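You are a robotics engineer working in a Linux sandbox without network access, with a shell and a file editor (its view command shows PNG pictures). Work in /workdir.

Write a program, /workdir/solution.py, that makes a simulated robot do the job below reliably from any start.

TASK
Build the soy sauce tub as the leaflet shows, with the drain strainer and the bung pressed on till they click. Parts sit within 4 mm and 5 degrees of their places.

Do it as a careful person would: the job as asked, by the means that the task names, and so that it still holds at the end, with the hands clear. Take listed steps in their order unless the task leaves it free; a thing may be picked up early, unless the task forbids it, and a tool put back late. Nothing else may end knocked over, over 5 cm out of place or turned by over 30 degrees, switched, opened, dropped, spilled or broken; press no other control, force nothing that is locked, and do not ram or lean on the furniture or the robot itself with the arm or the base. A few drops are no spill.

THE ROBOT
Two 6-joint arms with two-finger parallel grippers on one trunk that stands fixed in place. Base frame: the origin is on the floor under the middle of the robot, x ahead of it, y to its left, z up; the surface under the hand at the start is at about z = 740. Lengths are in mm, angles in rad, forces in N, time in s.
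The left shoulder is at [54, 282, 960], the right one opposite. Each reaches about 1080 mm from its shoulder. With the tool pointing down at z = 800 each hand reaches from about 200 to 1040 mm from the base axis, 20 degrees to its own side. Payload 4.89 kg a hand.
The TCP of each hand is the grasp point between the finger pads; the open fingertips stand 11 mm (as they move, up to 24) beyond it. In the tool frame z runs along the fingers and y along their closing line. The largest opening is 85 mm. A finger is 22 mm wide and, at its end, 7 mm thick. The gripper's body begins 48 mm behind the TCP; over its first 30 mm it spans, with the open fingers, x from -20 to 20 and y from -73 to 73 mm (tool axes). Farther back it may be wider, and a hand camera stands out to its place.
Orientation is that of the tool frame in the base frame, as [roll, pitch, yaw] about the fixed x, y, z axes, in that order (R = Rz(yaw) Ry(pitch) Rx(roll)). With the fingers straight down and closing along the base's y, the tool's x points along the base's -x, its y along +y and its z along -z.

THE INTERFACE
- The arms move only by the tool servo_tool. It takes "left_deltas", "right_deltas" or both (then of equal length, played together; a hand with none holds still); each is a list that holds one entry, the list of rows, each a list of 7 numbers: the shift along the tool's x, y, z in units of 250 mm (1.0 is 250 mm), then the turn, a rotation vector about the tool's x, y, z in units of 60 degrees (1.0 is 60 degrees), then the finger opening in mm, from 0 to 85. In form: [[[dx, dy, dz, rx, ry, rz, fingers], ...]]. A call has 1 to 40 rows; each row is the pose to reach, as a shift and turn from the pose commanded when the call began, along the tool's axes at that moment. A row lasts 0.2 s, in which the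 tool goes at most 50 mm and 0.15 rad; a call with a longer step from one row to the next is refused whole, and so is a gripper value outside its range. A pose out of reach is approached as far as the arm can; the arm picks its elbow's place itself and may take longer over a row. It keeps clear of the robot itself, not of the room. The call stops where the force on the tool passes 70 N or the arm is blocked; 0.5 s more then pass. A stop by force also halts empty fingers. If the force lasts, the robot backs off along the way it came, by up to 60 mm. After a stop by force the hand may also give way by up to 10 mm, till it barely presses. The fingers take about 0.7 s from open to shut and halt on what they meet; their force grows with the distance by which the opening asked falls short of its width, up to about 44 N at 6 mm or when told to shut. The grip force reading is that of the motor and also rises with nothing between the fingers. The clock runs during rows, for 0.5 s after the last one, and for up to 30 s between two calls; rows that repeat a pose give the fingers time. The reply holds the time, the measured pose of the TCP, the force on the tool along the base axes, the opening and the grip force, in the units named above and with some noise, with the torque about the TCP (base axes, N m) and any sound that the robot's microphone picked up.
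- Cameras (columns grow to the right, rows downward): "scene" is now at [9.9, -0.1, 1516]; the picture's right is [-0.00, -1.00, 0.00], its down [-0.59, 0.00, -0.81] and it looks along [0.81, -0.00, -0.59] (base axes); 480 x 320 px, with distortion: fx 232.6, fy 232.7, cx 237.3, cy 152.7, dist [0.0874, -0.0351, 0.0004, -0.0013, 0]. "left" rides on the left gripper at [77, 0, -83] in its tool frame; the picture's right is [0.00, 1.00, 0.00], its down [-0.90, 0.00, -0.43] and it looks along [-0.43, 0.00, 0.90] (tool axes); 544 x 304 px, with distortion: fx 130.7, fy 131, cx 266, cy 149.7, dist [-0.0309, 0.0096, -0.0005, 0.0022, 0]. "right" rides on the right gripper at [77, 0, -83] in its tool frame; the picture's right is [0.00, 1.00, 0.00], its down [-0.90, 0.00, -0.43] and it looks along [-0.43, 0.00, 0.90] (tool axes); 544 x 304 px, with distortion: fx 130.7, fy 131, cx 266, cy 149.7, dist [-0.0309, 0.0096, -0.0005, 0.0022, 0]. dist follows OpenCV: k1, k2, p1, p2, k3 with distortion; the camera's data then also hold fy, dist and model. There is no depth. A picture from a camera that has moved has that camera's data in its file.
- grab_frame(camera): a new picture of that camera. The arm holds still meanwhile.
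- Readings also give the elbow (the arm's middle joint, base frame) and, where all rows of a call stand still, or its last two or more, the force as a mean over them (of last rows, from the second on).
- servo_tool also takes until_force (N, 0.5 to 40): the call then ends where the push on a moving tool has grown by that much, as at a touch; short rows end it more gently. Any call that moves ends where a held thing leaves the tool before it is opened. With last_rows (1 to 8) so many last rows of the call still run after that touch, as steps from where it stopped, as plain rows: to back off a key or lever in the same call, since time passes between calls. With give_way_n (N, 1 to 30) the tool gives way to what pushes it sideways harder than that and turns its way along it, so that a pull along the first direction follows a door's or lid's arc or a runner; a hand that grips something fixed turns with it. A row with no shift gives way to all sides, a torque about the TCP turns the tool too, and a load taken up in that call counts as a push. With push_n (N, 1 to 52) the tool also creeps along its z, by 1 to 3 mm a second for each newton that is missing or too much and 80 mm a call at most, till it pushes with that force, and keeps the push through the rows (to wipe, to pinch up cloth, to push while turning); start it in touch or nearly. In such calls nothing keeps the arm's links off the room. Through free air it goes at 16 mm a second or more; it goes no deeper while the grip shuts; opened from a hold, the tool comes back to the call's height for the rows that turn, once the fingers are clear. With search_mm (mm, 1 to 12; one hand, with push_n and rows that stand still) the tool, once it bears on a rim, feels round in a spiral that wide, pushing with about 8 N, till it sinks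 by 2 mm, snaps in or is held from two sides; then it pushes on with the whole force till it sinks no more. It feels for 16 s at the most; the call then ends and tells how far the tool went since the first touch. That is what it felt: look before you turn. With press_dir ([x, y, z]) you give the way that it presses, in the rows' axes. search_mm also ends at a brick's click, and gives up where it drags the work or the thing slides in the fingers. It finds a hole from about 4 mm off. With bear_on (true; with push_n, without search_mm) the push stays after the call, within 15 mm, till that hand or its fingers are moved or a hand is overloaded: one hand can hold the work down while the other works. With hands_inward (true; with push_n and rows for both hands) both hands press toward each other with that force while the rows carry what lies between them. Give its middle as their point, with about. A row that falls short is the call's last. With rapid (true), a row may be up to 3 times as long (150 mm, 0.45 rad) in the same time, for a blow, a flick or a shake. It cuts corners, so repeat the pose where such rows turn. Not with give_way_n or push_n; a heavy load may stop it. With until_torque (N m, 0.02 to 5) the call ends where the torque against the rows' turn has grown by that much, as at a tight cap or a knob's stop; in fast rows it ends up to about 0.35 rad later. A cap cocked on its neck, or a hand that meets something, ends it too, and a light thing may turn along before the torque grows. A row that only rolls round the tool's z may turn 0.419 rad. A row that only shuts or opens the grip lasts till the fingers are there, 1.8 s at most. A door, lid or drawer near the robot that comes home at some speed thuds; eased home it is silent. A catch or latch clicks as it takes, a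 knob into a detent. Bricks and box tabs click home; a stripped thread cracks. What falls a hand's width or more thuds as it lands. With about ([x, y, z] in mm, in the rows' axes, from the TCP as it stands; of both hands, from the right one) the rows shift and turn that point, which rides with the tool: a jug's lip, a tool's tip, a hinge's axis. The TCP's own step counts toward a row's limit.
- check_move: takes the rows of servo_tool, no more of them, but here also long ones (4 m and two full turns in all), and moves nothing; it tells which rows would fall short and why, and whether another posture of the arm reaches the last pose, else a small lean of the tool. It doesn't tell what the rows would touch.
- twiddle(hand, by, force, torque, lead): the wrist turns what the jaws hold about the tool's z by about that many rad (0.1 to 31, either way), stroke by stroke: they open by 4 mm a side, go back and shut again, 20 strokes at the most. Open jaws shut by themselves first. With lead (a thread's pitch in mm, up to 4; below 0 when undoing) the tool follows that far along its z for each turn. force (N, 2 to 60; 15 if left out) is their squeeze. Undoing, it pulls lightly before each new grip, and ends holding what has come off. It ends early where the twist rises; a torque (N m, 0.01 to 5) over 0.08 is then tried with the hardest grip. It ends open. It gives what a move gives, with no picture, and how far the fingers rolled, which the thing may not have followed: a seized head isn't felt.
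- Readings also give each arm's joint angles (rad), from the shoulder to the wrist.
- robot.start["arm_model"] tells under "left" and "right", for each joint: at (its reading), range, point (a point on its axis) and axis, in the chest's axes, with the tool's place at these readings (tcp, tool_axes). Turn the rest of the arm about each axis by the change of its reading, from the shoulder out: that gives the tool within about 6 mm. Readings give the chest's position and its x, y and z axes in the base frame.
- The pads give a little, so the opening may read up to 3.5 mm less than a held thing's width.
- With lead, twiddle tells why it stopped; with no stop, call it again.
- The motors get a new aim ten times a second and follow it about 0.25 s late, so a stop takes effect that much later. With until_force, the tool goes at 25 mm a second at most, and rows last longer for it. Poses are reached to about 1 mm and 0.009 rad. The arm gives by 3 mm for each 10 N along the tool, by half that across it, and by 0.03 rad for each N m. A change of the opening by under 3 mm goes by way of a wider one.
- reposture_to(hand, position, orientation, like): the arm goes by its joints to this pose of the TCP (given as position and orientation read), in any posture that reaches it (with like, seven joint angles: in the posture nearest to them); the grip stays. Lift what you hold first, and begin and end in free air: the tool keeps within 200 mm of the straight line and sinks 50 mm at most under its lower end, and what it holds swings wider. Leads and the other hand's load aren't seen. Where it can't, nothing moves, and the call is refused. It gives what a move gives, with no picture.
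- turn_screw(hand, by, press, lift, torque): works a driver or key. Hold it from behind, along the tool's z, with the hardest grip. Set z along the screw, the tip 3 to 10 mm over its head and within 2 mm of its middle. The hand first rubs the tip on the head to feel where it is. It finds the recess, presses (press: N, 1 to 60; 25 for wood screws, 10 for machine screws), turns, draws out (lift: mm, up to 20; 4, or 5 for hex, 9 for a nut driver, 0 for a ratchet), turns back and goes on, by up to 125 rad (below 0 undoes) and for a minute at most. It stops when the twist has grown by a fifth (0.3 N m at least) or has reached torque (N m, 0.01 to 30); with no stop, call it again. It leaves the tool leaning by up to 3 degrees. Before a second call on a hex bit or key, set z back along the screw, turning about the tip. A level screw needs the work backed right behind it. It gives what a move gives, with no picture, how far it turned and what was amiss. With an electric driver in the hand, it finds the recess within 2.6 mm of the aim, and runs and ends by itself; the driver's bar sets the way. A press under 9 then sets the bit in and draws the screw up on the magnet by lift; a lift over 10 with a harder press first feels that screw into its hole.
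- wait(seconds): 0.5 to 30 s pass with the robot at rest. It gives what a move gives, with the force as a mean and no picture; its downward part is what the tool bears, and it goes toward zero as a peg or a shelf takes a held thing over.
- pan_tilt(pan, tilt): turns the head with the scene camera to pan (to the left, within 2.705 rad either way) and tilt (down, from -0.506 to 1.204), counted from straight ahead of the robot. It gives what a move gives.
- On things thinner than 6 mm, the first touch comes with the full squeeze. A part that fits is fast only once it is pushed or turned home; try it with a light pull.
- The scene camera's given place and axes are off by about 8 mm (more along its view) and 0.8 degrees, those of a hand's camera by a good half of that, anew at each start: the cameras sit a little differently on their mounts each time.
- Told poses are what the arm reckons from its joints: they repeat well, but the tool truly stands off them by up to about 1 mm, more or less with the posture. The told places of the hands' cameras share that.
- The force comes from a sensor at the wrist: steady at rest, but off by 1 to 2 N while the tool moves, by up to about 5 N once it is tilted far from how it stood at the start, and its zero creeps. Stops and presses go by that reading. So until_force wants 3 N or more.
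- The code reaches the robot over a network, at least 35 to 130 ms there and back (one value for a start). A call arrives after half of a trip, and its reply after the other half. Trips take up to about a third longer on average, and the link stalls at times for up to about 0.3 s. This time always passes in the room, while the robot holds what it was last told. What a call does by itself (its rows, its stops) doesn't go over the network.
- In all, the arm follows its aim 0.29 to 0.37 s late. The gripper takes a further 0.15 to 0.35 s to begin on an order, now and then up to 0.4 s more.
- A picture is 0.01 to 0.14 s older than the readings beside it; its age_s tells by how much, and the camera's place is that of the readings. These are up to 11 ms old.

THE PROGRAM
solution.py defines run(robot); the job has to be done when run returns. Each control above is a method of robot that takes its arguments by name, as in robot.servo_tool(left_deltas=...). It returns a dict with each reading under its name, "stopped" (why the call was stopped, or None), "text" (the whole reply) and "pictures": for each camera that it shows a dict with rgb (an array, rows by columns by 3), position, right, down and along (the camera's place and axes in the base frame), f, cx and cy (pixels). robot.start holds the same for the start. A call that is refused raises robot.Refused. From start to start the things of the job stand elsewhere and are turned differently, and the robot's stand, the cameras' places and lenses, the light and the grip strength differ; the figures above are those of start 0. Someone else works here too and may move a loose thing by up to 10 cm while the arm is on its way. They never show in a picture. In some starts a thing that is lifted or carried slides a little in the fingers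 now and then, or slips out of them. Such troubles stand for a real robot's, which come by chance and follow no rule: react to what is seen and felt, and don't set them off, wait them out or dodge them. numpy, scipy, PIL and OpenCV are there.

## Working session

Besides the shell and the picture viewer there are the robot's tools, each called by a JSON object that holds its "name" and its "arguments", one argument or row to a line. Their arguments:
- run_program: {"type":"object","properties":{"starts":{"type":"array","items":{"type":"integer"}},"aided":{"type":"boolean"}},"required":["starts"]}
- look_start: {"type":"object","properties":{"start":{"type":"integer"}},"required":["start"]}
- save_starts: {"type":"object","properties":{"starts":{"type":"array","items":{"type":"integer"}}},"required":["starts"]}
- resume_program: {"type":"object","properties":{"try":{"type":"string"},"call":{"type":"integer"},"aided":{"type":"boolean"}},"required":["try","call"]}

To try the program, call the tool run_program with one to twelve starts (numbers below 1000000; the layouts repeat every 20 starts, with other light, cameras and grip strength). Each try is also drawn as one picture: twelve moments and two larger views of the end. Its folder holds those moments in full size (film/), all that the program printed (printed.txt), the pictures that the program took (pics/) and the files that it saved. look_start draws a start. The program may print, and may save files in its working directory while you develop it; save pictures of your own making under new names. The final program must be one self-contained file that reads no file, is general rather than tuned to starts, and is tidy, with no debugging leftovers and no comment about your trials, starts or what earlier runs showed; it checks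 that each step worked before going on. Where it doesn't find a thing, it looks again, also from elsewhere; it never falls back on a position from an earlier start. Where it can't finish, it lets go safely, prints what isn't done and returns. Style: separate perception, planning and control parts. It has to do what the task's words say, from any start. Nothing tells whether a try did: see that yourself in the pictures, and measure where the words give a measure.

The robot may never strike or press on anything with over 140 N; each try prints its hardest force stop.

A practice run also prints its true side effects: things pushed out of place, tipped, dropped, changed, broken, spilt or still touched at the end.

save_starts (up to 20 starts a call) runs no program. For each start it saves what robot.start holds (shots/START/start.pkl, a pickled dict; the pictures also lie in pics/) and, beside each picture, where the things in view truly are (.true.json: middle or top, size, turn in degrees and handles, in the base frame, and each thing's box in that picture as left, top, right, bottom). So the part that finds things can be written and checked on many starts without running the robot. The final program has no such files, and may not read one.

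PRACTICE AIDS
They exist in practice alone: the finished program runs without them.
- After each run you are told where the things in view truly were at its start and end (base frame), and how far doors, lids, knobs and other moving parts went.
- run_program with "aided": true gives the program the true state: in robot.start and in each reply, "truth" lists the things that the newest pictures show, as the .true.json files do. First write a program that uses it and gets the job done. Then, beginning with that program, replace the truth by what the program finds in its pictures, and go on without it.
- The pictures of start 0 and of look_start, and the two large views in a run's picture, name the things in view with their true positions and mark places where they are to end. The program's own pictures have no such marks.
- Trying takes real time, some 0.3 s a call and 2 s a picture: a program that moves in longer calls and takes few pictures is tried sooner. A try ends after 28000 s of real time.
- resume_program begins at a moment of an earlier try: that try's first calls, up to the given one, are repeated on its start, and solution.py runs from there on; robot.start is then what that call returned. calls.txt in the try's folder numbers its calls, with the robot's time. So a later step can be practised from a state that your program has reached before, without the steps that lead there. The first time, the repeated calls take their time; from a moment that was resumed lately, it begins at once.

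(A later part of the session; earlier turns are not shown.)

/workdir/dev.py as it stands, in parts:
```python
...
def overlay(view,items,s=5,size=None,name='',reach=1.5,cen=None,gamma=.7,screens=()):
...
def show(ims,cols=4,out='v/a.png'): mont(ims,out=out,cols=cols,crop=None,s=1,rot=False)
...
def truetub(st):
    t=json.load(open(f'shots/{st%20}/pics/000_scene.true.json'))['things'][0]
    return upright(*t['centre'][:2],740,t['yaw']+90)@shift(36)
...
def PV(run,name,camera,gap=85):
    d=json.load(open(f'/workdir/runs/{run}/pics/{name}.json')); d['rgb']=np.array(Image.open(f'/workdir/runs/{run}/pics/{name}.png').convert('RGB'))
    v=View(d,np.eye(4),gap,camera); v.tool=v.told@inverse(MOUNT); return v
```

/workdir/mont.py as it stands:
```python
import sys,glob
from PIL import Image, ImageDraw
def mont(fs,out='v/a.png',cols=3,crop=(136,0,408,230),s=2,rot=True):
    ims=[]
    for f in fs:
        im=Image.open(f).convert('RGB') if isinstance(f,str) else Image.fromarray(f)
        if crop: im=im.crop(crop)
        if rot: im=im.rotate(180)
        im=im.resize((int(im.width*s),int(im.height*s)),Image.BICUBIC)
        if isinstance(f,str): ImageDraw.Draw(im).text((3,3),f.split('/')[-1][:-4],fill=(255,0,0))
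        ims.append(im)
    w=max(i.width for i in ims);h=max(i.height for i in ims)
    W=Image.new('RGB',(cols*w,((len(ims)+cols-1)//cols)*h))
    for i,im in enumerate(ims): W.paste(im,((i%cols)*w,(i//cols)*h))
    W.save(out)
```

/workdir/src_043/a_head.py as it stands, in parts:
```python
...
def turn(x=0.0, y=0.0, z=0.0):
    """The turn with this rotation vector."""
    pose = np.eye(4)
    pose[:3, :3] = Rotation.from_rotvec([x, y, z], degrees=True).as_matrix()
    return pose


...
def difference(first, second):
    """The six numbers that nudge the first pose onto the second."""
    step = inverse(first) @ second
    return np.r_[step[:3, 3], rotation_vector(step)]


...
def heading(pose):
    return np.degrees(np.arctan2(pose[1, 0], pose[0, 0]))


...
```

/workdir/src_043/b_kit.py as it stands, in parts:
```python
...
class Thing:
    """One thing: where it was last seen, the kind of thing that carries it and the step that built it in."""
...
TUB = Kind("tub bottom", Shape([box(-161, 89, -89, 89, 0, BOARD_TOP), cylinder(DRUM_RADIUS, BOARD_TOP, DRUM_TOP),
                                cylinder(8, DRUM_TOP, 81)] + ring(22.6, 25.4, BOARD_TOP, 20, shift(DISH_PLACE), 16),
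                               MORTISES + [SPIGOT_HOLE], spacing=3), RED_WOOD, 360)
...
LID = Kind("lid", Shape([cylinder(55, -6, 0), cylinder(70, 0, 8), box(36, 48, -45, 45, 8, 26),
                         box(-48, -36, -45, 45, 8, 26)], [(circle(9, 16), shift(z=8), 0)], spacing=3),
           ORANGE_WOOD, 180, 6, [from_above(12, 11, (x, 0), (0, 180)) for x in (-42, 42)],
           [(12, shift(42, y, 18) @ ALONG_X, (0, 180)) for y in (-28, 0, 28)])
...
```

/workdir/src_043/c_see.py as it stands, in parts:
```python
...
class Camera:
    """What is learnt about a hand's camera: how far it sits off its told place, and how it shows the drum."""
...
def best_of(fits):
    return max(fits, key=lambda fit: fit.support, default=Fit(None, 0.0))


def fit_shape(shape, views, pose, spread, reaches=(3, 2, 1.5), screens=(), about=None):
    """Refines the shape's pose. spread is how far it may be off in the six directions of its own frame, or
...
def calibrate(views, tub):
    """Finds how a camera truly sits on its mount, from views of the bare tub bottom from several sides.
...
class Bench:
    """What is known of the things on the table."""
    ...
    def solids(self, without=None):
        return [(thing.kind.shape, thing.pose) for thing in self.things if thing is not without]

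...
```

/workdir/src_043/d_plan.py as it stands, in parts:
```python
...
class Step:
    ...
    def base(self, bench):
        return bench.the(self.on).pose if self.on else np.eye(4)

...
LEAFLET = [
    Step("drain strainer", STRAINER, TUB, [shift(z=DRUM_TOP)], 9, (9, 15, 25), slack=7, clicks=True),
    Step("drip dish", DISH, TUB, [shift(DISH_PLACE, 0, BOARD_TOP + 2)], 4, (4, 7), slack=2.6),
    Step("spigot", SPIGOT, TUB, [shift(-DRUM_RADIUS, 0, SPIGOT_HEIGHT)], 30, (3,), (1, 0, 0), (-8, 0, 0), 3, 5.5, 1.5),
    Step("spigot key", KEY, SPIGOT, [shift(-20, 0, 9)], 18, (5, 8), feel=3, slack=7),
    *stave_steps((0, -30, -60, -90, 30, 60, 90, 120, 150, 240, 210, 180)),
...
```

View /workdir/v/a.png

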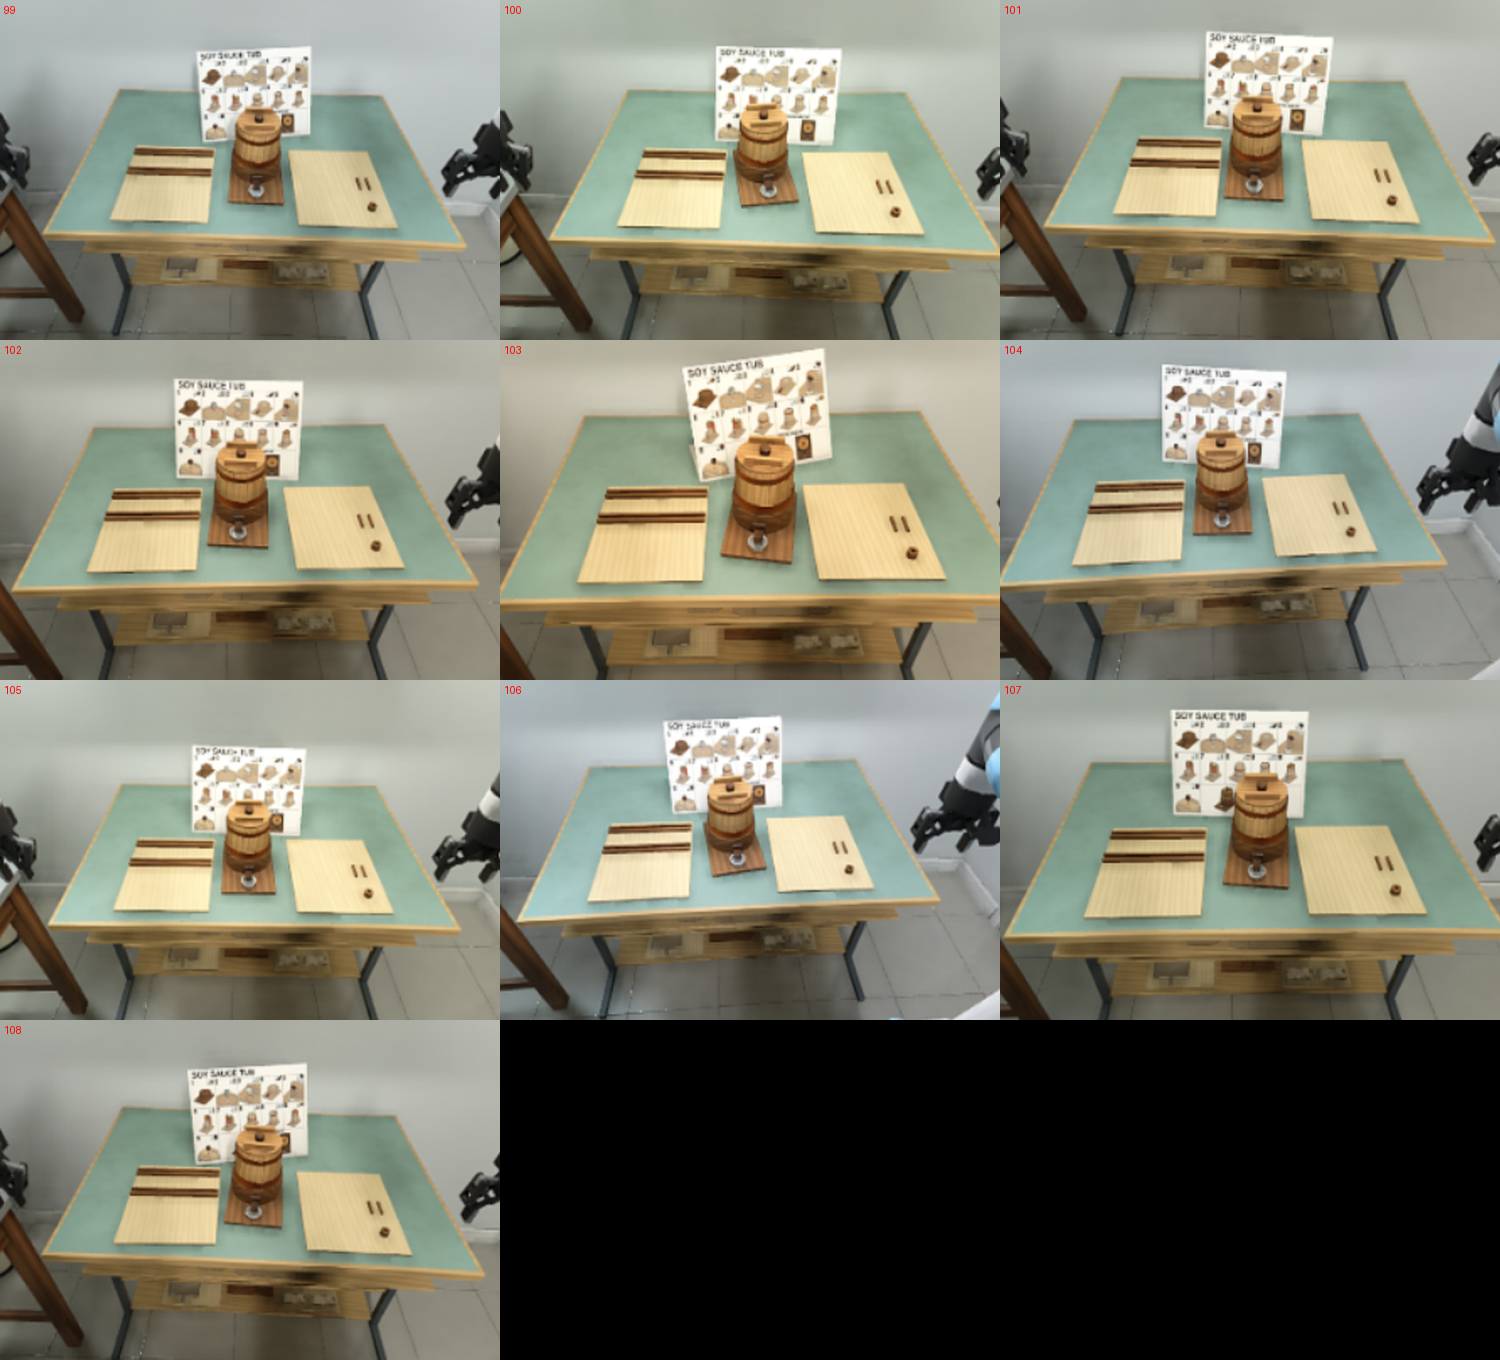

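```bash
cd /workdir; cat > x/l107.py <<'E'
import sys; sys.path.insert(0,'/workdir')
from dev import *
np.set_printoptions(precision=1,suppress=True,linewidth=170)
run='043_start107'
C={'right':Camera(),'left':Camera()}
tub=calibrate([PV(run,n+'_right',C['right']) for n in ('011','013','016','018')],truetub(107)).pose; print(heading(tub))
tl=calibrate([PV(run,n+'_left',C['left']) for n in ('032','034','037','039')],truetub(107)).pose; print(heading(tl), heading(truetub(107)), json.load(open('shots/7/pics/000_scene.true.json'))['things'][0]['yaw'])
b=Bench(); b.things=[Thing(TUB,truetub(107))]
for step in LEAFLET[:18]:
    t=Thing(step.kind,step.base(b)@step.places[0],TUB); t.step=step; b.things.append(t)
seat=LEAFLET[18].base(b)@LEAFLET[18].places[0]; ims=[]
for n,g in (('421_left',30),('430_left',85),('432_left',85),('466_right',85),('487_right',28),('495_right',45),('497_right',85),('500_right',85)):
    v=PV(run,n,C[n.split('_')[1]],g)
    f=best_of(fit_shape(LID.shape,[v],seat@turn(z=a),(2,2,1,1,1,4),(3,3,2,1.5),b.solids()) for a in (0,3,6))
    print(n,round(f.support,2),f.count,difference(seat,f.pose)); ims.append(overlay(v,[(LID.shape,f.pose)],s=2.6,screens=b.solids(),name=n))
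show(ims,cols=4)
E
python x/l107.py
```

```text
-5.989848091300239
-6.165540985290702 -6.000000000000001 -96.0
421_left 0.81 355 [ 0.5  1.2 -1.1 -0.2 -0.2  0.5]
430_left 0.9 318 [ 0.8  0.8 -1.1  0.6 -0.7  0.7]
432_left 0.95 166 [ 1.3  2.2 -0.8  0.3 -0.4  0.4]
466_right 0.0 0 [0. 0. 0. 0. 0. 0.]
487_right 0.84 290 [-0.1  2.6 -2.1  0.1 -0.9  0.6]
495_right 0.75 254 [ 1.2  0.2 -1.5 -0.4 -0.7  5. ]
497_right 0.82 297 [ 1.9  0.1 -1.3 -0.1 -0.8  4.6]
500_right 0.0 0 [0. 0. 0. 0. 0. 0.]
```

View /workdir/v/a.png

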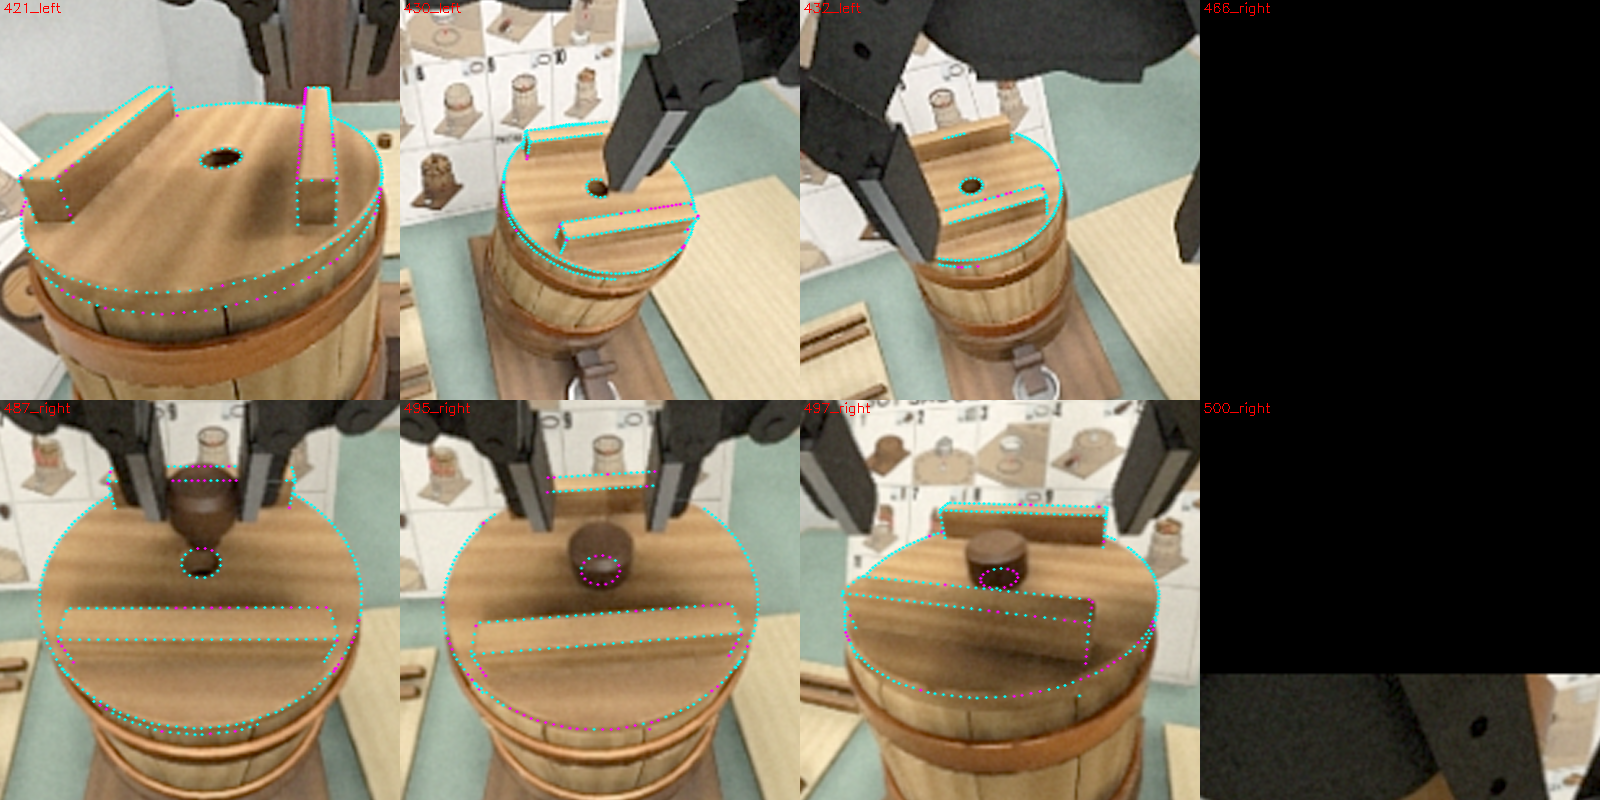

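```bash
cd /workdir; cmp solution.py final_043.py.txt && cmp solution.py runs/043_start108/solution.py && python -m py_compile solution.py && echo "same as tested"; grep -n "^import\|^from" solution.py; grep -nc "open(\|pickle\|truth\|note(" solution.py; cat runs/043_start*/printed.txt | sort | uniq -c
```

```text
same as tested
6:import collections
7:import functools
8:import itertools
9:import re
11:import cv2
12:import numpy as np
13:from scipy import fft, ndimage
14:from scipy.optimize import linear_sum_assignment
15:from scipy.spatial.transform import Rotation
0
      1 The broad hoop slipped out of the hand; looking again.
      1 The bung is laid down for a better grip; looking again.
      1 The bung slipped out of the hand; looking again.
      2 The lid isn't seen where it was; looking again.
      1 The lid slipped out of the hand; looking again.
      1 The stave couldn't be picked up; looking again.
      1 The stave is laid down for a better grip; looking again.
      4 The stave slipped out of the hand; looking again.
     10 The tub is built.
```

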